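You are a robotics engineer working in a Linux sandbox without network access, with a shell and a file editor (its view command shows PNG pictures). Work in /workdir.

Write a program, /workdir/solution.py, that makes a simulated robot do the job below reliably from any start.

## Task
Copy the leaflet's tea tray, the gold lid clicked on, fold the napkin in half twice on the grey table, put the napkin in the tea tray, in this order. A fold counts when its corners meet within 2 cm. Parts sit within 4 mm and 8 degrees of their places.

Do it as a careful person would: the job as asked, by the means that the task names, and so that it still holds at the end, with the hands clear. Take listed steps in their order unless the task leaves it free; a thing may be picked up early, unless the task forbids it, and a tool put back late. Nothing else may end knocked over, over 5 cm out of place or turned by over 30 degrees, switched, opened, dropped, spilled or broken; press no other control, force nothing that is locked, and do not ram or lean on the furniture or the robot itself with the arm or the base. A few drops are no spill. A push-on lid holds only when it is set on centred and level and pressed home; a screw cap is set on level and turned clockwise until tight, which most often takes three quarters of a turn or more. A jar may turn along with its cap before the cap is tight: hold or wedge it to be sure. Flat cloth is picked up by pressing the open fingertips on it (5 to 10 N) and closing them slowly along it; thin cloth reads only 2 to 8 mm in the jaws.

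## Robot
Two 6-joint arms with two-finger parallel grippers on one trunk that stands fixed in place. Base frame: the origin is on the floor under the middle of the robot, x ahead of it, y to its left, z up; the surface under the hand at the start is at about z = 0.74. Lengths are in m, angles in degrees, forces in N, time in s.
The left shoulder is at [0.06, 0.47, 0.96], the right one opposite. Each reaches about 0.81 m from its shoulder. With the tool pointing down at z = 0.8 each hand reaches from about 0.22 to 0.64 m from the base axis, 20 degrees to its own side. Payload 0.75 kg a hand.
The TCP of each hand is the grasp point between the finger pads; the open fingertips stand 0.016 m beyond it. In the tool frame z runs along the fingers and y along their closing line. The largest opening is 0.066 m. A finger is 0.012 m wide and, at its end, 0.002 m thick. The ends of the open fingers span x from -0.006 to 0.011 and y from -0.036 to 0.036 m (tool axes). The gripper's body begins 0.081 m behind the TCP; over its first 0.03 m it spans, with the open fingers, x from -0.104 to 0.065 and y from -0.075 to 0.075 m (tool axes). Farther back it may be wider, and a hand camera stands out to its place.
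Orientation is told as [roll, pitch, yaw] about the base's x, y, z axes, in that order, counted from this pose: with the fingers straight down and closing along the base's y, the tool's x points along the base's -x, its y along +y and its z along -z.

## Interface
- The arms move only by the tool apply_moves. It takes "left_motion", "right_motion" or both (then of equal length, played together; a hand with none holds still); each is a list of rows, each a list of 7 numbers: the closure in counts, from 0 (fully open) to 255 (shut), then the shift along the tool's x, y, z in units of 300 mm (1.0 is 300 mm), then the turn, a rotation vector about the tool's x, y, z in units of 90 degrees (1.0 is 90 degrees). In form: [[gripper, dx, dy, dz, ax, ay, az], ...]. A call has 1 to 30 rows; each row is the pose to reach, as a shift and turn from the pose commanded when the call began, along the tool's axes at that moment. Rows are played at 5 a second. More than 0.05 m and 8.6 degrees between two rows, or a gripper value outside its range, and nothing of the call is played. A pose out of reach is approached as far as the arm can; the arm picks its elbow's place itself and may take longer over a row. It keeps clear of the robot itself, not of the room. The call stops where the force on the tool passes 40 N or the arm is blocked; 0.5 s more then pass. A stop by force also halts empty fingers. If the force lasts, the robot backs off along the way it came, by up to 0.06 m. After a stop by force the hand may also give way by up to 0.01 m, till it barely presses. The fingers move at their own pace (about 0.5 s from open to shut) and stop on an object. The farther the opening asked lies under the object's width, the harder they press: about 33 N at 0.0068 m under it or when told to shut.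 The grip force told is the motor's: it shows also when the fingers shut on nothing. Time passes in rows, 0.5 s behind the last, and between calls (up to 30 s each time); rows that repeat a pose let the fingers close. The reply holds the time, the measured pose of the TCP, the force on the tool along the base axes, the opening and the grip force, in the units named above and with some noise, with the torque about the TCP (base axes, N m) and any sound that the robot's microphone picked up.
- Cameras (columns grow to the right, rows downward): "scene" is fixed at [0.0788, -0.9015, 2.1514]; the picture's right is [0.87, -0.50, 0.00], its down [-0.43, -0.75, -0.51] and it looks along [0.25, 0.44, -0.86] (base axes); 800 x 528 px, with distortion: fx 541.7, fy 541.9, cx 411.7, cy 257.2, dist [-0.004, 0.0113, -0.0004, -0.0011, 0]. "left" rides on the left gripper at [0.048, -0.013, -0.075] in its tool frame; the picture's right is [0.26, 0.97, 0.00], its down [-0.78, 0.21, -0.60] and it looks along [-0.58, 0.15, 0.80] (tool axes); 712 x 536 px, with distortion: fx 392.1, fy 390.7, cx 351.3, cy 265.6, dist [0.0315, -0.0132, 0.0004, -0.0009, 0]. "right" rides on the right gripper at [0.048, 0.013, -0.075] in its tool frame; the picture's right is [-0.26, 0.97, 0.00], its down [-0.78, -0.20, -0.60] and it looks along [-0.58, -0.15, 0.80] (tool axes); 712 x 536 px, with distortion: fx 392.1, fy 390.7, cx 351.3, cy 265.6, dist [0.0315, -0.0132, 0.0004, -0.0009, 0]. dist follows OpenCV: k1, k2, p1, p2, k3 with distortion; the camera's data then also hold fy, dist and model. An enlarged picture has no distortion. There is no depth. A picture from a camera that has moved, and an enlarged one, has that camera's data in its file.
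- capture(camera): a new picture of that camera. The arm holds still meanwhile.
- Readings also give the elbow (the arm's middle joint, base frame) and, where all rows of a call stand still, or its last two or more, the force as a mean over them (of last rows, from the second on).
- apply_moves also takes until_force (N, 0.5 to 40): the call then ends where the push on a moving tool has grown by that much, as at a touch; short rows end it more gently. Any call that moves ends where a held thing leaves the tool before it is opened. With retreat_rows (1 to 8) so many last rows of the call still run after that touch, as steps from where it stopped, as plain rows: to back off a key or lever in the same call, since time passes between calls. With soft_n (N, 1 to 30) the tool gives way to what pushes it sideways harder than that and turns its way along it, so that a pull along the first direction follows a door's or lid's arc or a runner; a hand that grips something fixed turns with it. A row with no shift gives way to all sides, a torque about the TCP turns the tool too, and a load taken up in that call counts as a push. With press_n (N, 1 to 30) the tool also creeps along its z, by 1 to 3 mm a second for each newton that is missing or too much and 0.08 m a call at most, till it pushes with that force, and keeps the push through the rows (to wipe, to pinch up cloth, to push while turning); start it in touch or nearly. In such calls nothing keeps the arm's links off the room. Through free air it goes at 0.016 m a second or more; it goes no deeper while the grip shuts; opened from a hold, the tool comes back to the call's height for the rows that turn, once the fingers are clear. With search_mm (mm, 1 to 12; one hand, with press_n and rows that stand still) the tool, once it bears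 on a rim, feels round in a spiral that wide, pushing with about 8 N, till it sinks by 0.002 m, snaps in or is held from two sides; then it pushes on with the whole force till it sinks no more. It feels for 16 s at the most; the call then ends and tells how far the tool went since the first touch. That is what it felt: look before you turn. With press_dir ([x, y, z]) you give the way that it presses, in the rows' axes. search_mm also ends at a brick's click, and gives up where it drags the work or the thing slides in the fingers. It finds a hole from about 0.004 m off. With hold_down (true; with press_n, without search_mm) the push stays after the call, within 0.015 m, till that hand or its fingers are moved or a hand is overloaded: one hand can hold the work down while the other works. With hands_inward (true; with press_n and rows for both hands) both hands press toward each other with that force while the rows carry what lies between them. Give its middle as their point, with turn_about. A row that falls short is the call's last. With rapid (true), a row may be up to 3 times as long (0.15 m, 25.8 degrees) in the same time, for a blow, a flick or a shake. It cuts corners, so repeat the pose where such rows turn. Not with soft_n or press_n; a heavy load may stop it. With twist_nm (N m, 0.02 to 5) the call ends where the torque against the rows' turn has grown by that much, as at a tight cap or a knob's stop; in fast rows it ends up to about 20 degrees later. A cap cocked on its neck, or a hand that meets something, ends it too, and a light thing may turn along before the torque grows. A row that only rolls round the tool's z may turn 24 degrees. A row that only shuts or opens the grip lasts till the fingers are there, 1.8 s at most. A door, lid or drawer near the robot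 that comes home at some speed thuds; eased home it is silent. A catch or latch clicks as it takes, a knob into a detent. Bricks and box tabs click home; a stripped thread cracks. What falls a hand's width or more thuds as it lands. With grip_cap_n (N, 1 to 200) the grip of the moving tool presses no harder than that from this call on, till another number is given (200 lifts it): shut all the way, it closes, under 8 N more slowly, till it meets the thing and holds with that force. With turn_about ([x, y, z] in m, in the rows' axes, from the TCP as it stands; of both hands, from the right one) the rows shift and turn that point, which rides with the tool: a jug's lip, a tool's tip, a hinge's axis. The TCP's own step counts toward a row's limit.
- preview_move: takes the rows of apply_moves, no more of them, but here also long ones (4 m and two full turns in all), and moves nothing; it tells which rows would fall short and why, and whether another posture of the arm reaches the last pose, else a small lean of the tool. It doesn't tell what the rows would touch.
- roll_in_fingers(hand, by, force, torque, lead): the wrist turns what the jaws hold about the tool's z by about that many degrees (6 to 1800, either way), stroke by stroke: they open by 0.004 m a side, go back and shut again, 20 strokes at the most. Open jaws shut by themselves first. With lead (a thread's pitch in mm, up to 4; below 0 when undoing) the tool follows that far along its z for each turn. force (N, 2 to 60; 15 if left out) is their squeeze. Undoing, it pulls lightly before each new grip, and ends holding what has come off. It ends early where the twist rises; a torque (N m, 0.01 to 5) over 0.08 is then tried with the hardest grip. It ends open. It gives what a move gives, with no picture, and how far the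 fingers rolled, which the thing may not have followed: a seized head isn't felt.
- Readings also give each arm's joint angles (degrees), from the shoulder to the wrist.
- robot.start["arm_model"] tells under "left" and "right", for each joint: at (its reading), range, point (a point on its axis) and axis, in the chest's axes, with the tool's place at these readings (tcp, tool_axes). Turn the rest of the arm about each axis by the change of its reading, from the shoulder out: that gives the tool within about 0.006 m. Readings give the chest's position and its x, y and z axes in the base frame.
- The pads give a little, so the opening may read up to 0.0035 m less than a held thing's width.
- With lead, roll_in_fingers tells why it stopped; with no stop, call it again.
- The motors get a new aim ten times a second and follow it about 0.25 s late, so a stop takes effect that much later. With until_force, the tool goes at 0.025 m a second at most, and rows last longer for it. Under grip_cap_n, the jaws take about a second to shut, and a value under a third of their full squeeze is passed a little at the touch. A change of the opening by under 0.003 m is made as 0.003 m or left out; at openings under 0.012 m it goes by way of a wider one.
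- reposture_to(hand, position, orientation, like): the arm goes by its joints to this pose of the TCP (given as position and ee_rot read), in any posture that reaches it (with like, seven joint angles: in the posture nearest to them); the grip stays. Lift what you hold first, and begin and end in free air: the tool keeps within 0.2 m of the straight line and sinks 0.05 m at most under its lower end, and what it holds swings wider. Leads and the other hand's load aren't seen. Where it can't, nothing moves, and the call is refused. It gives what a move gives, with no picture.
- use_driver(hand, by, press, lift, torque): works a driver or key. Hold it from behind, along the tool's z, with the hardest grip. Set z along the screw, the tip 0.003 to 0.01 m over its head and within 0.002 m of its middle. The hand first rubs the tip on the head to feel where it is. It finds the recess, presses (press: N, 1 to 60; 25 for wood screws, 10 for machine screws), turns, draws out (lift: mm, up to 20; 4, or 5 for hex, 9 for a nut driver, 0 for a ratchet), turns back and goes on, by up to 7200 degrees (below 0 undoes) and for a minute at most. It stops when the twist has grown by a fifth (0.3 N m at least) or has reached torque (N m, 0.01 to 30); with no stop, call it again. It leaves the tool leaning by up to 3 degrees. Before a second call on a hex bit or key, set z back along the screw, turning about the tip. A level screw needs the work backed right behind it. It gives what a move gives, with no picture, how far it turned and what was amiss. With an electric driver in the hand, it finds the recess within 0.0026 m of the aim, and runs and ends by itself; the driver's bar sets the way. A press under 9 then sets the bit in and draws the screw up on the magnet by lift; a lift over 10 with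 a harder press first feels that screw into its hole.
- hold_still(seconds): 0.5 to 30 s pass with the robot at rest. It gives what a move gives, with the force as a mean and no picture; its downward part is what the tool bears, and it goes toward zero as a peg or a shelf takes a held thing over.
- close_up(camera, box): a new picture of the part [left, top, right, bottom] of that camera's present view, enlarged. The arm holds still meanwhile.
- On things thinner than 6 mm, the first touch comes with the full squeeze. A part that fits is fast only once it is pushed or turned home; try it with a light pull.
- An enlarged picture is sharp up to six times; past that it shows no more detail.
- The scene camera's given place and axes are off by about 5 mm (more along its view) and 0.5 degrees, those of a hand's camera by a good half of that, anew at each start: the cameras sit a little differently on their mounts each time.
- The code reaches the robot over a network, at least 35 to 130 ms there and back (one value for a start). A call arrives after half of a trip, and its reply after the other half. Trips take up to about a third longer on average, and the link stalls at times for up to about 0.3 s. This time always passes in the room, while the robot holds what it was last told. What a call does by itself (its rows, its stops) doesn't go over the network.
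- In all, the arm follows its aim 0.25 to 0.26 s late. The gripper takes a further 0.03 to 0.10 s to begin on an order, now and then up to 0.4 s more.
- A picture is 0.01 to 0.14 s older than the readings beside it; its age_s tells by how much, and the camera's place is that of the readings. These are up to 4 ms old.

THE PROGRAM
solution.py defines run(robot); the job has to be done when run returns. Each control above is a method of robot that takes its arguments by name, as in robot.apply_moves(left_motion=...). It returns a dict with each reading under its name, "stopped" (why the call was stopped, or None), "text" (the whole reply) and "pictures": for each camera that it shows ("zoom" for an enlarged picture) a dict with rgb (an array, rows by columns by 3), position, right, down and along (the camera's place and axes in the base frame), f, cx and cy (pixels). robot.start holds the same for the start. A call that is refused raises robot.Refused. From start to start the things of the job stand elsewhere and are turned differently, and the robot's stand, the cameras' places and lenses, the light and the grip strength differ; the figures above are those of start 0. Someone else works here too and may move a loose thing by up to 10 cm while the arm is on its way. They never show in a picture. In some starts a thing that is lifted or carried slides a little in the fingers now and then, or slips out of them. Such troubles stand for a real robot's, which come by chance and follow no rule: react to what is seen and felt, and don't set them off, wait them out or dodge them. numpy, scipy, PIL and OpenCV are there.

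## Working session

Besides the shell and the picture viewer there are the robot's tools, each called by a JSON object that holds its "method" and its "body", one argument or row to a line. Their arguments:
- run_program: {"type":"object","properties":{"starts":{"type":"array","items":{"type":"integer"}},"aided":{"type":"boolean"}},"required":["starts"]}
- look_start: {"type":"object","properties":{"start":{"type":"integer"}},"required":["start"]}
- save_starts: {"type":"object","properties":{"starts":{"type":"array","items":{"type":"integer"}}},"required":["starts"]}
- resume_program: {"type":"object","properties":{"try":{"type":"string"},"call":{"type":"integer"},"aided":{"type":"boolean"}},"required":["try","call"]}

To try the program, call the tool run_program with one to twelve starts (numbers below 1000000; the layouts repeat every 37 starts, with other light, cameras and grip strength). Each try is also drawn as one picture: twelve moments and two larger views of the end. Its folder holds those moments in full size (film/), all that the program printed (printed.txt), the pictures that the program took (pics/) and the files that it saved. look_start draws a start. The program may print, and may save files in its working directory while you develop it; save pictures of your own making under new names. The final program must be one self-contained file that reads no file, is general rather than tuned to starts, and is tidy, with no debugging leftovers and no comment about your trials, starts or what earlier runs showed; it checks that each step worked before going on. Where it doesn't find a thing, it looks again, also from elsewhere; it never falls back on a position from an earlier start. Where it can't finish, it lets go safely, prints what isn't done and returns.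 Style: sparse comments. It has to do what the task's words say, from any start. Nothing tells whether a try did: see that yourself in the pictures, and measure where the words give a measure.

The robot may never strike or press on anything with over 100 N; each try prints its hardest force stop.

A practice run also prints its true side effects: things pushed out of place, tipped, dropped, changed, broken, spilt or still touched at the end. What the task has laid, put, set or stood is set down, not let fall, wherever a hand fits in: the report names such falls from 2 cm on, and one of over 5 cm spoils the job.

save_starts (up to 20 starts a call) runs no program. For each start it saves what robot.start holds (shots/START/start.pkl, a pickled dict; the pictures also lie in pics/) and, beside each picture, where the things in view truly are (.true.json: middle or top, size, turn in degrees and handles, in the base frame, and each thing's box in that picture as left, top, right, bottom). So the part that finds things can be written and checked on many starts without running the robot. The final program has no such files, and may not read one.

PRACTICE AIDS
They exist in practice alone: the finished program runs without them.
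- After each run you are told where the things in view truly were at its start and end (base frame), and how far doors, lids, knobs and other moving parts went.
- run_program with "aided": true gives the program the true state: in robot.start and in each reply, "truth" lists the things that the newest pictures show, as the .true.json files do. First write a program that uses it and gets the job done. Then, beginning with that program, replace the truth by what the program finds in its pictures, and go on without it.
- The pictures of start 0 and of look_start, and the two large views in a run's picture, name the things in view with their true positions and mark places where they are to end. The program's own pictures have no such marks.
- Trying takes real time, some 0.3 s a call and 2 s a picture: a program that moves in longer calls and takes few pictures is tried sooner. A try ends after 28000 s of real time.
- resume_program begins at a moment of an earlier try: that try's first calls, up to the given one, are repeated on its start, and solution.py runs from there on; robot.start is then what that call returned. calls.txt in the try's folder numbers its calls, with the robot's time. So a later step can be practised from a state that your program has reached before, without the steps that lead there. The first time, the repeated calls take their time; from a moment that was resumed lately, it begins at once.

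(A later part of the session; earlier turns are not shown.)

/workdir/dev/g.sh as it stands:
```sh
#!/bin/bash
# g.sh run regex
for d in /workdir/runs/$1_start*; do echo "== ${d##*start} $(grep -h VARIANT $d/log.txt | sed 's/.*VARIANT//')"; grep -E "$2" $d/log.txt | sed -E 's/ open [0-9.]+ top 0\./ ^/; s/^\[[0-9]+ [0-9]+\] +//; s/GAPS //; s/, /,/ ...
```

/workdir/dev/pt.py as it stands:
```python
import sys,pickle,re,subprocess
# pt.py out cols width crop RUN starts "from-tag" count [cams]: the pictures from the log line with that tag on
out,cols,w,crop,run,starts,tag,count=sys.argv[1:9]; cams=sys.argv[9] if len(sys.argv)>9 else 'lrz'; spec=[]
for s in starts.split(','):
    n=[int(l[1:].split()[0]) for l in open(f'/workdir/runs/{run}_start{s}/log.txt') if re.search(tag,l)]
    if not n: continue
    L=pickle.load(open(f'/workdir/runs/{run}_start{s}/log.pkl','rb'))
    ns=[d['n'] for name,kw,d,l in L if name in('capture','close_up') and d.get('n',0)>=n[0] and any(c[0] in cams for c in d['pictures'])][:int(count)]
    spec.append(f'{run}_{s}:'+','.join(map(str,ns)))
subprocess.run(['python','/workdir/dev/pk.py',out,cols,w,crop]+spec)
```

View /workdir/dev/n058.jpg

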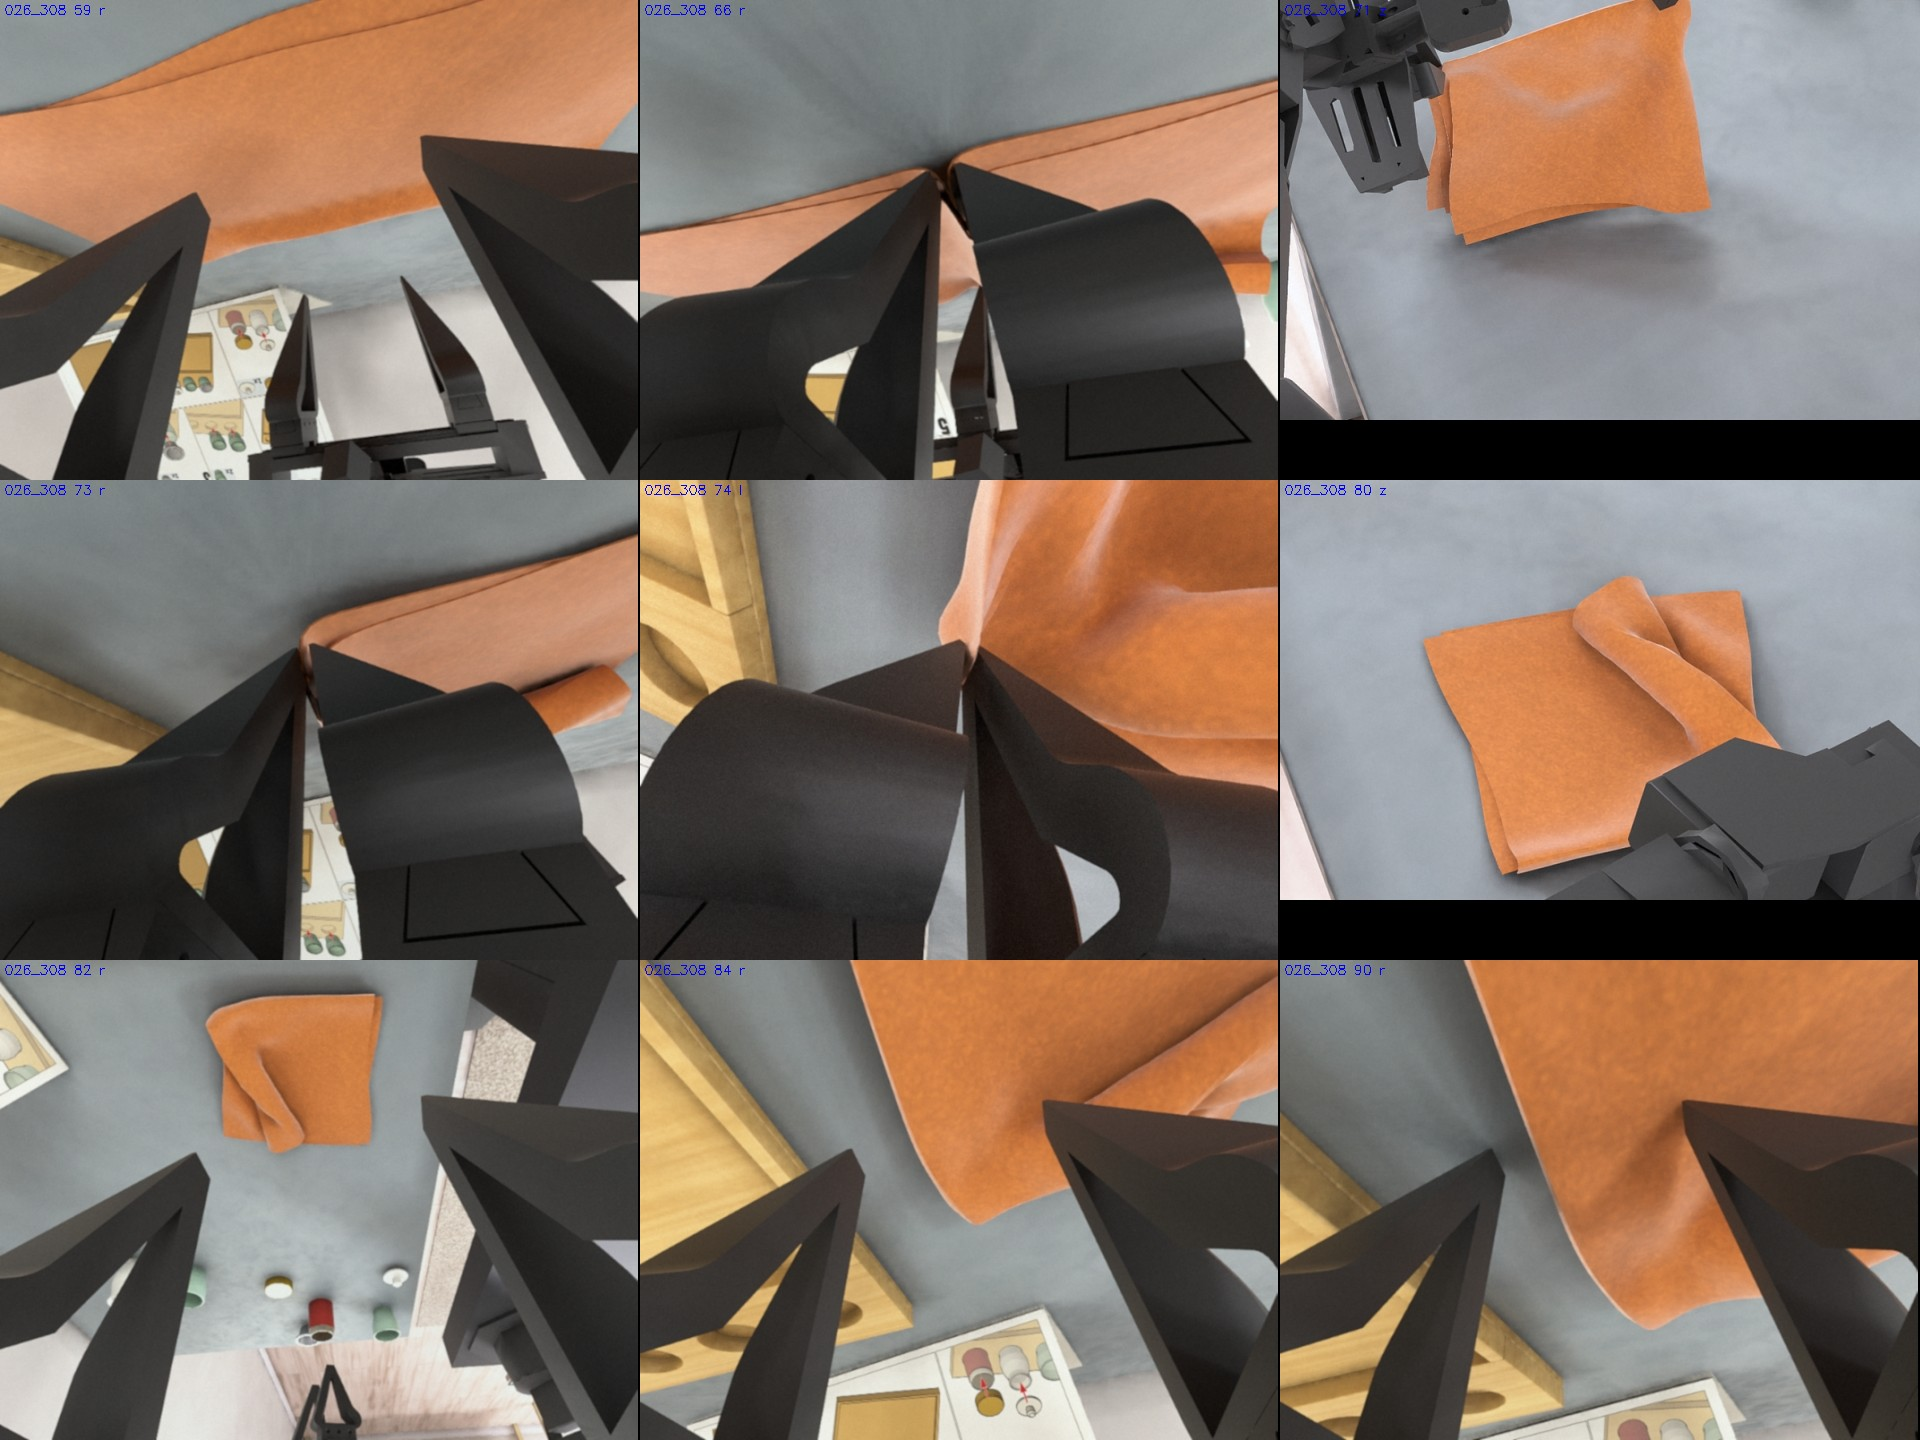

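```bash
cd /workdir; python dev/pt.py dev/n059.jpg 6 320 - 026 12,49,86,123,197,234,308,345 "2 hang GAPS" 3 z; python dev/pt.py dev/n060.jpg 4 480 - 026 12,49,86,123,197,234,308,345 "FOLD 1 GAPS" 1 z
```

```text
24
8
```

View /workdir/dev/n059.jpg

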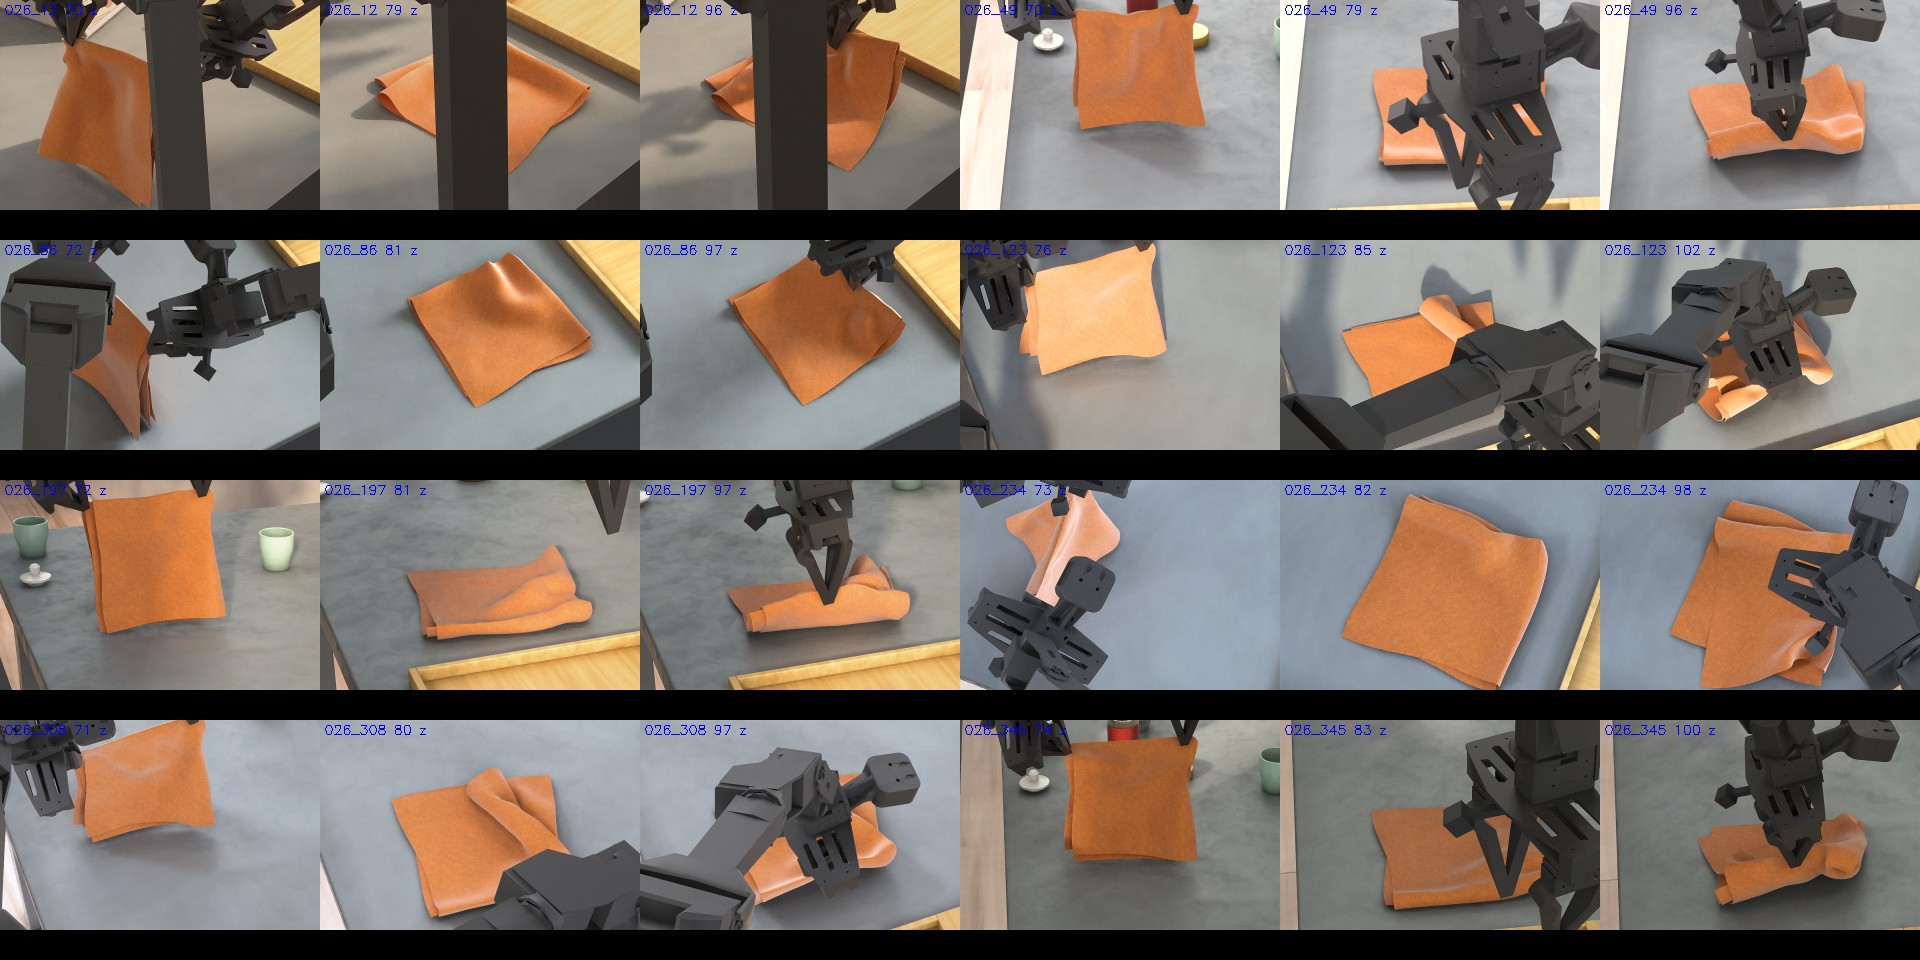

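View /workdir/dev/n060.jpg

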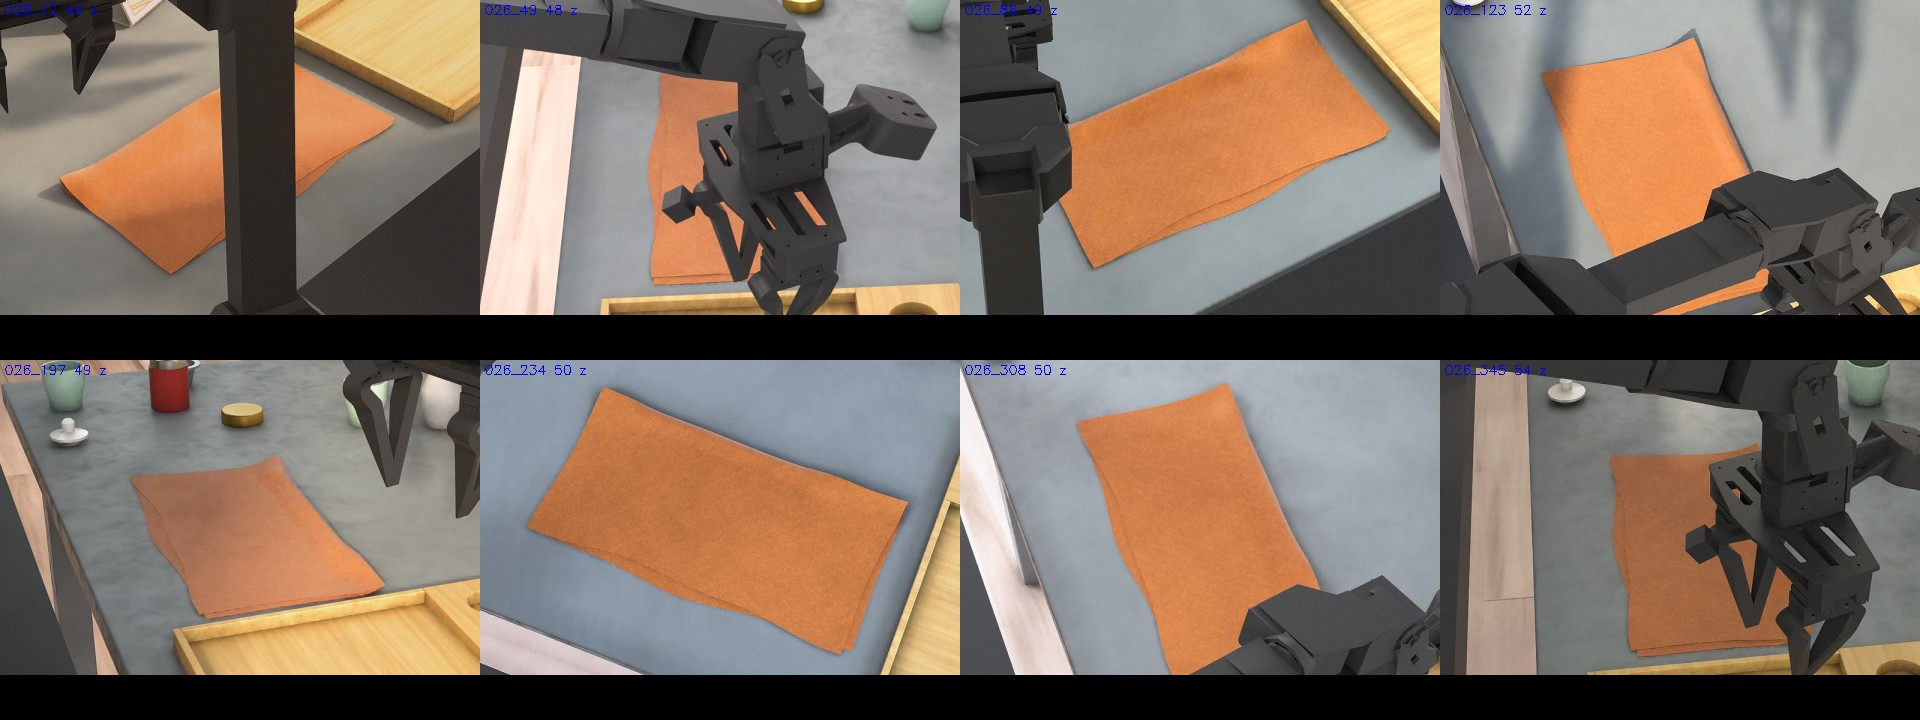

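```bash
cd /workdir; dev/g.sh 027 "FOLD 1 GAPS|pinched GAPS \[\[-?[0-9]{1,2},|2 hang|2 laid|FOLD 2|END G" 90;  dev/g.sh 033 "GAPS" 90; cat dev/t_a2.py | cut -c1-240
```

```text
== 12  in 0.016 lp 6 h1 0.018 depth 0.04 roll 1.5
FOLD 1 [[5,-7,0],[6,-7,0],[-10,-344,0],[-9,-344,0]] ^755
pinched [[5,-5,0],[3,-2,0],[-1,-305,0],[-3,-302,0]] ^771
2 hang [[12,-14,-5],[1,6,-6],[17,-30,-2],[6,-10,-3]] ^924
2 laid [[12,5,0],[0,10,0],[22,-4,0],[10,1,0]] ^899
2 hang [[20,-30,-10],[-1,1,-6],[24,-35,-5],[3,-4,-1]] ^931
2 laid [[16,2,1],[-13,30,0],[35,-29,0],[6,-1,-1]] ^785
2 hang [[18,-15,-8],[-15,-1,-14],[28,-18,6],[-5,-4,0]] ^932
2 laid [[14,4,0],[-15,23,-5],[33,-21,5],[4,-2,0]] ^905
FOLD 2 [[16,0,-2],[-19,28,0],[38,-29,-3],[3,-1,-1]] ^784
3 pinched [[14,0,0],[-19,28,1],[36,-29,-2],[3,-1,-1]] ^784
END [[14,6,-1],[33,55,0],[17,-59,-1],[36,-10,0]] ^792
== 123  in 0.016 lp 6 h1 0.03 depth 0.04 roll 1.5
FOLD 1 [[6,-7,0],[6,-8,0],[-9,-343,0],[-9,-344,0]] ^755
pinched [[6,-4,0],[2,-2,0],[-6,-304,0],[-10,-302,0]] ^765
2 hang [[15,-4,-8],[2,2,-6],[21,-15,-4],[8,-9,-2]] ^927
2 laid [[11,2,0],[-11,10,1],[45,-8,-1],[23,0,0]] ^787
2 hang [[20,-11,-13],[-5,-1,-5],[29,-18,-13],[4,-8,-5]] ^924
2 laid [[14,3,-1],[-7,12,0],[29,-8,-2],[8,1,-1]] ^785
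2 hang [[17,-7,-8],[-8,4,-5],[27,-21,-6],[2,-10,-3]] ^929
2 laid [[14,2,0],[-23,15,1],[42,-14,-1],[5,-1,0]] ^783
FOLD 2 [[14,2,0],[-23,15,1],[42,-13,-1],[5,0,0]] ^778
3 pinched [[14,7,0],[-22,14,1],[40,-7,-1],[4,0,0]] ^789
END [[17,9,-1],[-12,5,0],[34,4,-1],[5,0,0]] ^787
== 160  in 0.026 lp -4 h1 0.018 depth 0.04 roll 2.5
FOLD 1 [[2,-8,-1],[6,-9,0],[-7,-343,-1],[-3,-344,0]] ^755
pinched [[-6,-13,0],[2,-8,-1],[-23,-309,1],[-15,-304,0]] ^763
2 hang [[10,-5,6],[20,20,-18],[29,-44,8],[39,-19,-16]] ^929
2 laid [[9,-10,0],[-16,21,0],[66,-35,0],[41,-4,0]] ^779
2 hang [[12,-11,6],[11,-10,-17],[37,-25,6],[36,-24,-17]] ^916
2 laid [[14,-7,0],[-5,1,1],[54,-41,0],[35,-33,1]] ^897
2 hang [[18,-22,3],[12,-9,-29],[40,-25,2],[34,-12,-30]] ^926
2 laid [[15,-2,0],[6,21,1],[52,-25,-1],[43,-2,0]] ^774
FOLD 2 [[15,-3,0],[8,20,0],[50,-25,0],[43,-2,0]] ^77
3 pinched [[14,0,0],[4,20,0],[53,-16,0],[43,4,0]] ^773
END [[13,-1,0],[25,34,0],[34,0,0],[46,35,0]] ^776
== 197  in 0.026 lp 6 h1 0.03 depth 0.04 roll 2.5
FOLD 1 [[2,-8,-1],[5,-9,-1],[-11,-343,0],[-8,-344,0]] ^755
pinched [[-1,-5,0],[2,-10,-1],[-21,-298,1],[-18,-303,0]] ^775
2 hang [[10,-6,-9],[2,12,-14],[18,-22,4],[10,-4,-1]] ^925
2 laid [[9,3,-1],[-6,24,0],[28,-25,-1],[13,-4,0]] ^898
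2 hang [[13,-33,-13],[0,5,-14],[20,-38,0],[7,0,-1]] ^935
2 laid [[5,0,0],[0,24,-6],[17,-28,6],[12,-4,0]] ^909
2 hang [[11,-20,-10],[-1,5,-13],[18,-26,2],[6,-1,-1]] ^931
2 laid [[10,3,-2],[-3,38,-1],[21,-39,-1],[8,-4,0]] ^905
FOLD 2 [[7,0,-1],[-3,47,1],[16,-52,-2],[6,-5,0]] ^78
3 pinched [[6,0,-1],[0,51,1],[13,-57,-2],[7,-6,0]] ^778
END [[14,13,-1],[2,89,1],[22,-83,-2],[10,-7,0]] ^787
== 234  in 0.008 lp 6 h1 0.018 depth 0.045 roll 2.5
FOLD 1 [[2,-10,-1],[7,-10,-1],[-5,-344,0],[0,-344,0]] ^757
pinched [[0,-10,0],[6,-8,0],[-8,-304,0],[-2,-302,0]] ^779
2 hang [[25,-3,-13],[10,15,-13],[17,-19,-5],[2,-1,-5]] ^928
2 laid [[25,6,0],[5,22,0],[24,-14,0],[4,2,0]] ^788
2 hang [[28,-3,-18],[8,4,-17],[21,-9,-7],[1,-2,-6]] ^927
2 laid [[26,16,-4],[6,23,0],[24,-4,-4],[4,3,0]] ^904
2 hang [[31,-7,-21],[7,5,-20],[22,-15,-9],[-2,-3,-8]] ^937
2 laid [[31,14,1],[-35,78,1],[67,-60,-1],[1,4,-1]] ^79
FOLD 2 [[31,12,1],[-35,78,0],[67,-62,0],[1,4,-1]] ^777
3 pinched [[28,20,1],[-44,74,0],[72,-50,0],[0,4,-1]] ^789
END [[32,15,1],[11,22,0],[18,-2,0],[-3,5,-1]] ^794
== 271  in 0.016 lp 6 h1 0.03 depth 0.04 roll 1.5
FOLD 1 [[5,-8,0],[7,-7,0],[-14,-344,0],[-12,-343,0]] ^756
pinched [[11,5,0],[6,-6,0],[-3,-294,0],[-8,-305,0]] ^783
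2 hang [[125,-3,-16],[171,-76,-19],[9,-6,3],[55,-79,0]] ^922
2 laid [[139,77,0],[168,9,0],[20,-19,0],[49,-87,0]] ^9
2 hang [[152,-9,-35],[180,-74,-35],[21,-8,0],[49,-73,0]] ^936
2 laid [[151,121,0],[171,49,0],[17,-12,0],[37,-84,0]] ^889
2 hang [[185,40,-39],[161,-74,-40],[12,12,1],[-12,-102,0]] ^94
2 laid [[202,160,-6],[173,50,-10],[12,6,4],[-17,-104,0]] ^912
FOLD 2 [[234,123,0],[186,34,0],[20,-5,0],[-28,-94,0]] ^786
END [[270,75,38],[213,84,10],[27,-14,-1],[-30,-5,-29]] ^795
== 308  in 0.008 lp -4 h1 0.018 depth 0.04 roll 2.5
FOLD 1 [[2,-8,-1],[4,-8,0],[-7,-343,-1],[-5,-343,0]] ^755
pinched [[6,-6,0],[3,-2,0],[-5,-305,0],[-8,-301,0]] ^77
2 hang [[181,-35,-13],[187,-106,-28],[2,-4,15],[8,-75,0]] ^925
2 laid [[196,54,0],[193,0,-10],[9,-23,10],[6,-77,0]] ^904
2 hang [[192,6,-24],[209,-68,-37],[9,-6,13],[26,-80,0]] ^932
2 laid [[210,97,0],[208,49,-8],[10,-47,8],[8,-95,0]] ^903
2 hang [[228,3,-20],[246,-52,-39],[-1,-17,19],[17,-72,0]] ^93
2 laid [[243,45,43],[258,28,0],[-3,-35,0],[12,-52,-43]] ^79
FOLD 2 [[243,39,45],[259,22,0],[-3,-31,0],[13,-48,-45]] ^789
END [[212,69,38],[210,112,11],[7,-22,0],[5,21,-27]] ^785
== 345  in 0.008 lp -4 h1 0.018 depth 0.04 roll 2.5
FOLD 1 [[7,-9,0],[8,-9,0],[-16,-343,0],[-15,-343,0]] ^756
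pinched [[8,-9,0],[3,-2,0],[-21,-305,0],[-26,-298,0]] ^767
2 hang [[22,-24,-11],[-1,6,-3],[30,-48,-10],[7,-18,-2]] ^928
2 laid [[21,2,1],[6,9,0],[19,-8,0],[4,-1,-1]] ^785
2 hang [[19,-16,-8],[-1,4,-2],[21,-24,-6],[1,-4,0]] ^927
2 laid [[20,-3,0],[5,14,0],[17,-21,0],[2,-4,0]] ^784
2 hang [[20,-17,-8],[0,1,-3],[15,-30,-4],[-5,-12,1]] ^927
2 laid [[21,3,0],[1,15,0],[17,-16,0],[-3,-4,0]] ^899
FOLD 2 [[21,5,0],[3,10,0],[17,-10,0],[-1,-5,0]] ^776
3 pinched [[21,5,0],[3,10,0],[17,-10,0],[-1,-5,0]] ^774
END [[21,-5,1],[4,2,0],[16,-12,0],[-1,-5,-1]] ^779
== 49  in 0.026 lp 6 h1 0.03 depth 0.04 roll 2.5
FOLD 1 [[2,-8,-1],[3,-9,0],[-4,-343,-1],[-3,-344,0]] ^756
pinched [[-1,-8,0],[1,-10,-1],[-12,-301,1],[-10,-303,0]] ^771
2 hang [[200,-24,-24],[185,-117,-30],[11,-6,6],[-4,-99,0]] ^93
2 laid [[206,60,0],[187,7,0],[15,-49,0],[-4,-102,0]] ^902
2 hang [[219,19,-27],[198,-88,-36],[5,-10,9],[-16,-117,0]] ^936
2 laid [[263,46,0],[176,-1,0],[32,-38,0],[-55,-85,0]] ^786
2 hang [[262,-33,-30],[209,-100,-52],[19,-21,22],[-34,-88,0]] ^935
2 laid [[289,48,12],[190,17,0],[31,-32,0],[-68,-63,-12]] ^786
FOLD 2 [[290,50,15],[190,17,0],[32,-32,0],[-68,-65,-15]] ^785
END [[209,28,32],[241,65,13],[-2,-14,0],[30,23,-19]] ^791
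== 86  in 0.016 lp -4 h1 0.018 depth 0.045 roll 1.5
FOLD 1 [[2,-8,-1],[7,-9,0],[-10,-343,-1],[-5,-344,0]] ^754
pinched [[4,-5,0],[2,-2,0],[-8,-305,0],[-10,-302,0]] ^771
2 hang [[16,-3,-8],[8,0,-11],[12,-10,1],[4,-7,-2]] ^931
2 laid [[15,-16,0],[12,10,-10],[8,-34,10],[5,-8,0]] ^913
2 hang [[17,-4,-10],[7,-1,-13],[14,-17,0],[4,-14,-3]] ^936
2 laid [[12,0,0],[10,34,0],[11,-35,0],[9,-1,0]] ^79
2 hang [[15,-4,-11],[1,9,-13],[16,-14,0],[2,-1,-2]] ^935
2 laid [[11,-9,0],[12,38,0],[2,-49,-1],[3,-2,-1]] ^789
FOLD 2 [[12,-11,0],[11,39,0],[3,-53,-1],[2,-3,-1]] ^783
3 pinched [[13,-7,0],[7,42,0],[8,-55,-1],[2,-6,-1]] ^786
END [[11,-7,-1],[18,32,0],[-3,-46,-1],[4,-7,0]] ^781
== 12  {'door': False, 'x': 0.02, 'lean': 26, 'inset': 0.003, 'delta': -0.004, 'last': 'toward'}
1 laid [[-33,-7,0],[-32,-9,-1],[-6,-342,1],[-5,-344,0]] ^769
1 pressed [[-35,-7,-1],[-32,-8,-1],[-11,-343,0],[-8,-344,0]] ^757
1 opened [[-30,-7,0],[-31,-7,-1],[-3,-338,1],[-4,-338,0]] ^753
FOLD 1 [[-31,-7,0],[-31,-7,-1],[-5,-339,1],[-5,-339,0]] ^756
SPUN [[-12,32,0],[-12,30,-1],[-338,-34,1],[-338,-36,0]] ^756
2 pressed [[-13,31,0],[-11,30,-1],[-340,-33,1],[-338,-34,0]] ^754
2 pinched [[-17,36,0],[-10,31,-1],[-310,-36,1],[-303,-41,0]] ^771
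2 lifted [[-12,34,0],[-12,31,-1],[-272,-31,1],[-272,-34,0]] ^81
2 hang [[-13,44,3],[-4,34,-10],[-28,7,14],[-19,-3,1]] ^922
2 laid -1 10 [[-10,48,0],[38,18,0],[-66,20,0],[-18,-10,0]] ^784
2 hang [[-25,51,10],[-4,26,-12],[-28,16,22],[-7,-9,0]] ^921
2 laid 1 10 [[5,49,0],[-8,24,-1],[11,20,2],[-2,-5,1]] ^787
2 hang [[-24,58,6],[-5,23,-13],[-25,34,20],[-6,-1,1]] ^92
2 laid -1 30 [[-22,64,0],[31,19,1],[-57,44,-1],[-4,-1,0]] ^78
FOLD 2 [[-22,64,-1],[31,19,1],[-57,44,-2],[-4,-1,0]] ^78
== 123  {'door': False, 'x': 0.025, 'lean': 38, 'inset': 0.003, 'delta': -0.004, 'last': 'toward'}
1 laid [[-27,-3,0],[-32,-4,-1],[-15,-342,1],[-20,-343,0]] ^769
1 pressed [[-17,-3,0],[-32,-3,-1],[-18,-341,1],[-33,-341,0]] ^757
1 opened [[-14,-3,0],[-30,-2,-1],[-26,-340,1],[-42,-339,0]] ^758
FOLD 1 [[-15,-3,0],[-31,-2,-1],[-26,-340,1],[-42,-339,0]] ^759
SPUN [[-5,22,0],[-5,30,-1],[-342,-3,1],[-342,5,0]] ^755
2 pressed [[-6,23,0],[-6,29,-1],[-341,-1,1],[-341,5,0]] ^755
2 pinched [[-9,27,0],[-6,34,-1],[-307,-4,1],[-304,3,0]] ^773
2 lifted [[-8,27,0],[-6,33,-1],[-278,-7,1],[-276,-1,0]] ^805
2 hang [[-9,42,4],[10,50,4],[-28,-10,0],[-9,-2,0]] ^92
2 laid -1 10 [[-11,44,1],[14,46,1],[-26,-10,-1],[-1,-8,-1]] ^786
2 hang [[-10,39,6],[16,55,5],[-27,-18,0],[-1,-2,-1]] ^917
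2 laid 1 10 [[2,37,0],[11,57,0],[-12,-12,1],[-3,8,1]] ^771
2 hang [[-3,41,4],[9,59,4],[-25,-17,0],[-13,1,0]] ^921
2 laid -1 30 [[-12,41,0],[10,60,1],[-24,-21,-1],[-2,-2,0]] ^786
FOLD 2 [[-12,40,0],[9,60,1],[-23,-22,-1],[-2,-2,0]] ^774
== 160  {'door': False, 'x': 0.02, 'lean': 26, 'inset': 0.003, 'delta': -0.004, 'last': 'away'}
1 laid [[-29,-5,0],[-31,-7,-1],[-14,-342,1],[-16,-344,0]] ^769
1 pressed [[-11,-7,0],[-31,-6,-1],[-15,-342,1],[-35,-341,0]] ^756
1 opened [[-9,-7,0],[-29,-5,-1],[-20,-340,1],[-40,-338,0]] ^757
FOLD 1 [[-9,-7,0],[-28,-4,-1],[-22,-341,1],[-41,-338,0]] ^767
SPUN [[-7,15,0],[-7,29,-1],[-340,-13,1],[-340,1,0]] ^761
2 pressed [[-7,15,0],[-7,29,-1],[-340,-13,1],[-340,1,0]] ^76
2 pinched [[-11,22,0],[-6,33,-1],[-310,-15,1],[-305,-4,0]] ^775
2 lifted [[-10,21,0],[-6,33,-1],[-279,-16,1],[-275,-4,0]] ^806
2 hang [[-14,19,2],[-4,45,4],[-29,-12,-3],[-19,14,-1]] ^921
2 laid -1 30 [[-7,19,0],[3,50,0],[-8,-20,-1],[2,11,-1]] ^769
2 hang [[-5,18,1],[28,52,0],[-31,-22,0],[2,12,-1]] ^899
== 197  {'door': False, 'x': 0.025, 'lean': 26, 'inset': 0.003, 'delta': -0.004, 'last': 'away'}
1 laid [[-33,-8,0],[-32,-9,-1],[-4,-342,1],[-3,-343,0]] ^769
1 pressed [[-34,-8,0],[-32,-9,-1],[-12,-343,1],[-10,-344,0]] ^757
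1 opened [[-31,-8,0],[-30,-9,-1],[-7,-337,1],[-6,-338,0]] ^753
FOLD 1 [[-31,-8,0],[-30,-8,-1],[-7,-338,1],[-6,-338,0]] ^755
SPUN [[-15,33,0],[-13,29,-1],[-337,-35,1],[-335,-39,0]] ^756
2 pressed [[-14,33,0],[-14,31,-1],[-334,-38,1],[-334,-40,0]] ^756
2 pinched [[-10,35,0],[-14,32,-1],[-300,-36,1],[-304,-39,0]] ^773
2 lifted [[-4,35,-1],[-18,33,-1],[-257,-26,0],[-271,-28,0]] ^809
2 hang [[2,51,1],[22,61,-5],[-52,-4,6],[-32,6,0]] ^924
2 laid -1 30 [[-5,53,0],[27,74,1],[-32,-21,-2],[0,0,-1]] ^769
2 hang [[-5,53,1],[62,67,0],[-67,-14,0],[0,0,-1]] ^898
== 234  {'door': False, 'x': 0.02, 'lean': 38, 'inset': 0.003, 'delta': -0.004, 'last': 'away'}
1 laid [[-30,-6,0],[-32,-7,-1],[-4,-343,1],[-6,-344,0]] ^77
1 pressed [[-30,-6,0],[-32,-7,-1],[-8,-343,1],[-10,-344,0]] ^758
1 opened [[-25,-7,0],[-28,-5,-1],[-7,-342,1],[-10,-340,0]] ^753
FOLD 1 [[-26,-7,0],[-28,-4,-1],[-9,-343,1],[-11,-340,0]] ^752
SPUN [[-10,27,0],[-9,27,-1],[-341,-26,1],[-340,-26,0]] ^755
2 pressed [[-10,27,0],[-8,27,-1],[-339,-23,1],[-337,-23,0]] ^756
2 pinched [[-18,31,0],[-13,27,-1],[-311,-45,1],[-306,-49,0]] ^771
2 lifted [[-16,30,0],[-14,27,-1],[-281,-46,1],[-279,-49,0]] ^807
2 hang [[-3,41,7],[-12,55,6],[-31,-13,1],[-40,1,0]] ^924
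2 laid -1 30 [[-6,41,-1],[10,53,0],[-15,-12,-2],[1,0,-1]] ^801
2 hang [[-16,40,0],[20,59,0],[-44,-13,0],[-8,6,0]] ^915
2 laid -1 10 [[-9,43,-1],[3,54,0],[-13,-8,-2],[-1,3,-1]] ^772
2 hang [[23,22,-1],[52,31,1],[-29,-9,-3],[0,0,-1]] ^917
2 laid 1 10 [[12,24,-1],[41,22,-15],[-35,4,14],[-6,2,0]] ^773
FOLD 2 [[12,24,-1],[42,22,-14],[-36,4,13],[-6,2,0]] ^774
== 271  {'door': False, 'x': 0.025, 'lean': 38, 'inset': 0.003, 'delta': -0.004, 'last': 'away'}
1 laid [[-31,-6,0],[-33,-7,-1],[1,-342,1],[-1,-343,0]] ^77
1 pressed [[-32,-7,0],[-32,-7,-1],[-7,-343,1],[-7,-343,0]] ^758
1 opened [[-30,-7,0],[-30,-7,-1],[-6,-337,1],[-6,-337,0]] ^754
FOLD 1 [[-30,-7,0],[-30,-6,-1],[-7,-339,1],[-7,-338,0]] ^754
SPUN [[-13,33,0],[-11,30,-1],[-341,-28,1],[-339,-31,0]] ^755
2 pressed [[-13,33,0],[-10,30,-1],[-339,-28,1],[-336,-31,0]] ^752
2 pinched [[-19,36,0],[-14,33,-1],[-312,-34,1],[-307,-37,0]] ^772
2 lifted [[-16,34,0],[-17,33,-1],[-271,-40,1],[-272,-41,0]] ^806
2 hang [[-11,55,9],[4,39,-10],[-40,11,16],[-25,-5,-3]] ^918
2 laid -1 30 [[-17,58,0],[79,28,0],[-100,20,0],[-4,-10,0]] ^8
2 hang [[-5,59,0],[14,46,-11],[-35,20,11],[-16,7,0]] ^908
2 laid -1 10 [[-18,64,0],[41,27,0],[-72,28,0],[-13,-9,0]] ^774
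2 hang [[-14,63,5],[19,53,-9],[-34,5,12],[-1,-5,-2]] ^913
2 laid 1 10 [[2,60,1],[-6,48,-11],[-3,11,13],[-11,-1,1]] ^772
FOLD 2 [[1,60,1],[-8,47,-9],[0,10,12],[-9,-3,2]] ^773
== 308  {'door': True, 'x': 0.02, 'lean': 22, 'inset': 0.01, 'delta': 0.004, 'last': 'toward'}
1 laid [[9,-9,0],[7,-9,0],[-9,-343,0],[-11,-343,0]] ^77
FOLD 1 [[9,-9,0],[7,-9,0],[-9,-343,0],[-11,-343,0]] ^757
SPUN [[-9,-8,0],[-8,-8,0],[-342,-24,0],[-341,-24,0]] ^756
2 pressed [[-9,-8,0],[-8,-8,0],[-340,-23,0],[-339,-23,0]] ^757
2 pinched [[-15,-4,0],[-8,-5,0],[-299,-18,0],[-292,-19,0]] ^764
2 lifted [[-15,-2,0],[-9,-3,-1],[-270,-7,1],[-264,-8,0]] ^808
2 hang [[-3,0,15],[9,8,-5],[-57,4,8],[-45,12,-12]] ^926
2 laid -1 10 [[-22,-6,0],[35,1,-1],[-104,-12,0],[-47,-5,-1]] ^778
2 hang [[-4,-5,17],[19,11,-3],[-36,-17,-10],[-13,-1,-30]] ^922
2 laid 1 10 [[-4,-23,0],[1,14,-1],[-76,-14,1],[-71,23,0]] ^78
2 hang [[-6,-6,15],[-1,12,-3],[-38,-11,-9],[-33,7,-27]] ^925
2 laid -1 30 [[-21,-3,0],[27,11,1],[-21,-12,-2],[27,2,-1]] ^786
FOLD 2 [[-21,-3,0],[27,10,1],[-22,-11,-2],[26,2,-1]] ^782
== 345  {'door': True, 'x': 0.025, 'lean': 22, 'inset': 0.01, 'delta': 0.004, 'last': 'away'}
1 laid [[2,-9,-1],[8,-9,0],[-9,-343,-1],[-3,-343,0]] ^768
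FOLD 1 [[2,-9,-1],[8,-10,0],[-9,-343,-1],[-3,-344,0]] ^755
SPUN [[-8,-3,-1],[-9,-9,0],[-340,-29,-1],[-341,-35,0]] ^757
2 pressed [[-9,-3,-1],[-8,-9,0],[-341,-27,-1],[-340,-33,0]] ^758
2 pinched [[-17,3,0],[-6,-5,0],[-297,-25,0],[-286,-33,0]] ^788
2 lifted [[-18,2,0],[-6,-5,0],[-264,-29,0],[-252,-36,0]] ^81
2 hang [[-16,-2,16],[-11,-15,-16],[-19,-15,2],[-14,-28,-30]] ^924
2 laid -1 30 [[-17,5,0],[64,-15,4],[-85,-15,-1],[-4,-35,3]] ^775
2 hang [[-17,1,13],[32,-16,-20],[-38,-17,4],[11,-34,-29]] ^925
2 laid -1 10 [[-16,2,0],[91,-5,0],[-75,-29,0],[32,-36,0]] ^777
2 hang [[-17,0,13],[30,-13,-24],[-33,-19,10],[14,-32,-27]] ^924
2 laid 1 10 [[2,0,1],[-20,-7,-9],[-23,-17,9],[-45,-24,-1]] ^777
FOLD 2 [[2,0,1],[-19,-6,-7],[-24,-18,7],[-45,-24,-1]] ^769
== 49  {'door': False, 'x': 0.025, 'lean': 26, 'inset': 0.003, 'delta': -0.004, 'last': 'toward'}
1 laid [[-31,-8,0],[-33,-9,-1],[-8,-342,1],[-10,-343,0]] ^769
1 pressed [[-31,-9,0],[-32,-8,-1],[-10,-344,1],[-11,-343,0]] ^758
1 opened [[-29,-8,0],[-29,-8,-1],[-6,-342,1],[-6,-342,0]] ^75
FOLD 1 [[-29,-8,0],[-29,-9,-1],[-8,-342,1],[-8,-343,0]] ^755
SPUN [[-12,30,0],[-12,28,-1],[-342,-33,1],[-342,-35,0]] ^755
2 pressed [[-13,29,0],[-11,28,-1],[-338,-35,1],[-336,-36,0]] ^753
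2 pinched [[-16,34,0],[-7,31,-1],[-310,-41,1],[-301,-44,0]] ^771
2 lifted [[-14,33,-1],[-8,31,-1],[-279,-31,0],[-273,-33,0]] ^808
2 hang [[-7,41,5],[-4,48,3],[-27,-14,0],[-24,-7,-2]] ^918
2 laid -1 10 [[-9,42,-1],[11,47,1],[-19,-14,-2],[1,-9,0]] ^774
2 hang [[1,43,10],[10,52,5],[-31,-13,2],[-22,-4,-3]] ^919
2 laid 1 10 [[4,43,0],[9,53,-1],[-10,-9,2],[-5,1,1]] ^773
2 hang [[-2,41,4],[4,48,3],[-19,-10,0],[-13,-3,-1]] ^914
2 laid -1 30 [[-9,39,-1],[7,49,0],[-14,-15,-1],[2,-5,0]] ^774
FOLD 2 [[-8,38,-1],[7,49,0],[-14,-16,-1],[1,-5,0]] ^775
== 86  {'door': False, 'x': 0.02, 'lean': 38, 'inset': 0.003, 'delta': -0.004, 'last': 'toward'}
1 laid [[-33,-7,0],[-31,-8,-1],[0,-343,1],[2,-344,0]] ^77
1 pressed [[-33,-7,0],[-30,-8,-1],[-4,-343,1],[-1,-344,0]] ^758
1 opened [[-32,-6,0],[-30,-8,-1],[-9,-341,1],[-7,-343,0]] ^754
FOLD 1 [[-32,-6,0],[-30,-8,-1],[-11,-341,1],[-9,-343,0]] ^755
SPUN [[-14,33,-1],[-12,28,-1],[-338,-42,0],[-336,-47,0]] ^755
2 pressed [[-14,33,0],[-12,28,-1],[-338,-42,1],[-336,-47,0]] ^754
2 pinched [[-20,38,0],[-16,30,-1],[-314,-48,1],[-310,-56,0]] ^768
2 lifted [[-22,36,0],[-15,31,-1],[-276,-48,1],[-269,-53,0]] ^808
2 hang [[-7,48,8],[8,32,-9],[-39,16,15],[-24,0,-2]] ^92
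2 laid -1 10 [[-13,52,1],[85,35,1],[-99,16,-1],[-1,-1,-1]] ^778
2 hang [[-3,54,9],[39,33,-13],[-45,21,20],[-3,0,-2]] ^917
2 laid 1 10 [[12,55,0],[-9,34,-1],[11,27,2],[-10,6,1]] ^781
2 hang [[-4,66,7],[5,31,-14],[-30,34,20],[-21,-1,-1]] ^922
2 laid -1 30 [[-20,69,0],[94,34,1],[-114,32,-1],[0,-3,0]] ^799
FOLD 2 [[-22,68,1],[94,35,1],[-116,31,-1],[0,-2,-1]] ^779
SC={12: (-0.3769, 1.0848), 49: (0.3934, -0.9767), 86: (-0.6427, 0.8131), 123: (0.0127, -1.225), 160: (-0.4568, 0.7088), 197: (0.0865, -1.0333), 234: (0.0844, -0.0973), 271: (0.0328, 0.0136), 308: (0.1175, -0.895), 345: (0.2874, -0.9891)}
V={}
LINK=.01715
class N2(Napkin):
    def pinch_midline(self, corners, offset):
        along, poses = unit(corners[1] + corners[2] - corners[0] - corners[3]), {}
        for arm in self.arms:
            self.bench.park(arm)
        for arm in self.arms:
            point = self.side_corners(arm, corners, along).mean(0) - 0.015 * arm.outward * turned(along, 90) + offset * along
            poses[arm] = point, self.side_axes(arm, point, along, 14)
        self.approach(poses, 0.053, 0.03)
        forces = dict.fromkeys(self.arms, 7)
        self.touch_down(poses, forces)
        self.work_jaws(forces, 0)
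        for arm, (_, axes) in poses.items():
            self.floor[arm] = arm.tips()[2] - 0.001 - 0.005 * abs(axes[2, 0])
        LOG('PINCH 1', [(arm.read('opening'), round(float(self.floor[arm]), 4)) for arm in self.arms])
        self.half = norm(self.left.tips() - self.right.tips()) / 2
        self.lift(self.arms, 0.02)
        return poses

    def hoist(self, height):
        glide([{arm: arm.tilted(at(arm.tips(), TABLE_Z + height), arm.pose()[1], X) for arm in self.arms}], 0.012)

    def lay(self, crease, y, way_x, hang, leans, tilt, last=0.014):
        k = hang / 0.15
        def pose(ahead, height, tilt=0.0):
            return {arm: arm.tilted(np.array([crease + way_x * ahead, y + arm.outward * self.half, self.floor[arm] + height]),
                                    about_y(np.radians(way_x * tilt)) @ hand_axes(-90 * arm.outward, leans[arm]), -X) for arm in self.arms}
        way = np.array([(-0.215, 0.165), (-0.13, 0.151), (-0.09, 0.122), (-0.045, 0.072), (0, last / k)]) * k
        glide([pose(way[0, 0], way[0, 1] + 0.02), pose(*way[0])], 0.012)
        self.hang()
        run = np.r_[0, np.cumsum(norm(np.diff(way, axis=0)))]
        marks = np.r_[np.linspace(0, run[-1] - 0.012, 1 + int(np.ceil((run[-1] - 0.012) / 0.04)))[1:], run[-1] - 0.003, run[-1]]
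        stops = [pose(np.interp(s, run, way[:, 0]), np.interp(s, run, way[:, 1]), tilt * max(1.5 * s / run[-1] - .5, 0)) for s in marks]
        send({arm: arm.aims_for([arm.drawn_in(tips - axes @ PINCH, axes) for tips, axes in (stop[arm] for stop in stops)]) for arm in self.arms}, rapid=True)
        return pose

    def hang(self): pass

    def pinch_strip(self, corners, outline, lean, inset):
        along = unit(corners[1] + corners[2] - corners[0] - corners[3]); across = turned(along, 90)
        def middle(side):
            c = corners[2:].mean(0) if side > 0 else corners[:2].mean(0)
            rel = outline.rim - c
            edge = np.median((rel @ across)[(abs(rel @ along) < 0.03) & (abs(rel @ across) < 0.04)])
            band = (rel @ along)[abs(rel @ across - edge + side * 0.025) < 0.008]
            return c + edge * across + along * (band.max() + band.min()) / 2
        edges = {self.left: middle(1) + V['delta'] * along, self.right: middle(-1)}
        LOG('  middles', [(e * 1000).round().tolist() for e in edges.values()], MID())
        leans = {self.left: lean, self.right: 22}
        insets = {self.left: inset + 0.0051 * np.cos(np.radians(lean)), self.right: 0.016}
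        forces = {self.left: 7, self.right: 9}
        poses = {arm: (edge - insets[arm] * arm.outward * across, self.side_axes(arm, edge, along, leans[arm])) for arm, edge in edges.items()}
        self.approach(poses, 0.053, 0.028)
        arm = self.left
        shift = edge_beyond(arm.look(), edges[arm], across, self.floor[arm], 0.02) or 0.0
        LOG('  edge', round(shift * 1000, 1))
        poses[arm] = poses[arm][0] + shift * across, poses[arm][1]
        for again in (True, True, False):
            self.touch_down(poses, forces)
            point, axes = poses[arm]
            seen = edge_beyond(arm.look(), arm.tips()[:2], across, self.floor[arm], 0.016)
            LOG('  pressed seen', seen and round((seen - insets[arm] + inset) * 1000, 1))
            if not again or seen is None or abs(seen - insets[arm]) < 0.0015:
                break
            poses = {arm: (point + 0.7 * (seen - insets[arm]) * across, axes)}
            self.lift([arm], 0.012)
        self.right.look(); GAPS('2 pressed')
        self.work_jaws(forces, 0)
        self.left.look(); self.right.look(); GAPS('2 pinched'); LOG('PINCH 2', [arm.read('opening') for arm in self.arms])
        self.half = norm(self.left.tips() - self.right.tips()) / 2
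        self.lift(self.arms, 0.02); self.lift(self.arms, 0.05)
        self.left.look(); GAPS('2 lifted'); LOG('  open', [arm.read('opening') for arm in self.arms])
        return leans

def main(robot):
    global GAPS,MID
    def MID(): return None if own(robot) is None else (own(robot)[[2,3],:2].mean(0)*1000).round().tolist()
    def GAPS(tag): gaps(robot,tag)
    p=robot.start['pictures'].get('scene',{'position':[0,0]})['position'][:2]; k=min(range(10),key=lambda i:norm(np.subtract(p,list(SC.values())[i])))
    door=k in(8,9)
    V.update(door=door,x=[.020,.025][k%2],lean=22 if door else [26,38][k//2%2],inset=.010 if door else .003,delta=.004 if door else -.004,last=['toward','away'][k//4%2 if not door else k%2]); LOG('VARIANT',V)
    b=prepare(robot); N=N2(b); R,L=b.right,b.left
    c=N.survey([(.45,.1),(.45,-.1)]).corners(); LOG('corners',(c*1000).round().tolist())
    N.pinch_midline(c,0 if door else -LINK); hang=.15 if door else .167; N.hoist(hang+.037)
    pose=N.lay(.48 if door else .497,.078,1,hang,{L:14,R:14},8); L.look(); GAPS('1 laid')
    if door:
        send({arm:[arm.aim] for arm in N.arms},[0.018]); glide([pose(.024,.018,8),pose(.028,.04)],.008)
    else:
        glide([pose(.008,.003)],.004); F={L:5,R:5}; press(F); L.look(); GAPS('1 pressed')
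        N.work_jaws(F,V['x']+.002,X,.004); L.look(); GAPS('1 opened'); LOG('  open',[a.read('opening') for a in N.arms])
    N.withdraw(); mid=np.array([.41,.078]); zoom_at(robot,at(mid,.75),.16); GAPS('FOLD 1'); nap(robot,'  ')
    c=np.array([.425,.01])
    N.spin(mid,Y,c,-95,.10,.001); zoom_at(robot,at(c,.75),.16); gaps(robot,'SPUN')
    o=N.see_strip(c); k=o.corners(); LOG('corners',(k*1000).round().tolist()); nap(robot,'  ')
    leans=N.pinch_strip(k,o,V['lean'],V['inset']); leans[L]=min(leans[L],30)
    def hang(): L.look(); GAPS('2 hang')
    N.hang=hang
    tries=[(-1,10),(1,10),(-1,30)] if V['last']=='toward' else [(-1,30),(-1,10),(1,10)]
    for way,tilt in tries:
        N.hoist(.185)
        pose=N.lay(.34 if way<0 else .48,.03,way,.15,leans,tilt,.018); mid=np.array([.415,.03])
        L.look(); zoom_at(robot,at(mid,.75),.11); GAPS('2 laid %d %d'%(way,tilt)); LOG('  open',[(a.read('opening'),a.read('wrist_force')) for a in N.arms])
    send({arm:[arm.aim] for arm in N.arms},[0.018]); glide([pose(.024,.022,tilt),pose(.03,.05,tilt/2)],.008)
    N.withdraw(); zoom_at(robot,at(mid,.75),.11); gaps(robot,'FOLD 2'); nap(robot,'  ')
    N.look_at(L,mid+box_corners((-.1,-.1),(.1,.1)),-60,Outline(b.tray))
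```

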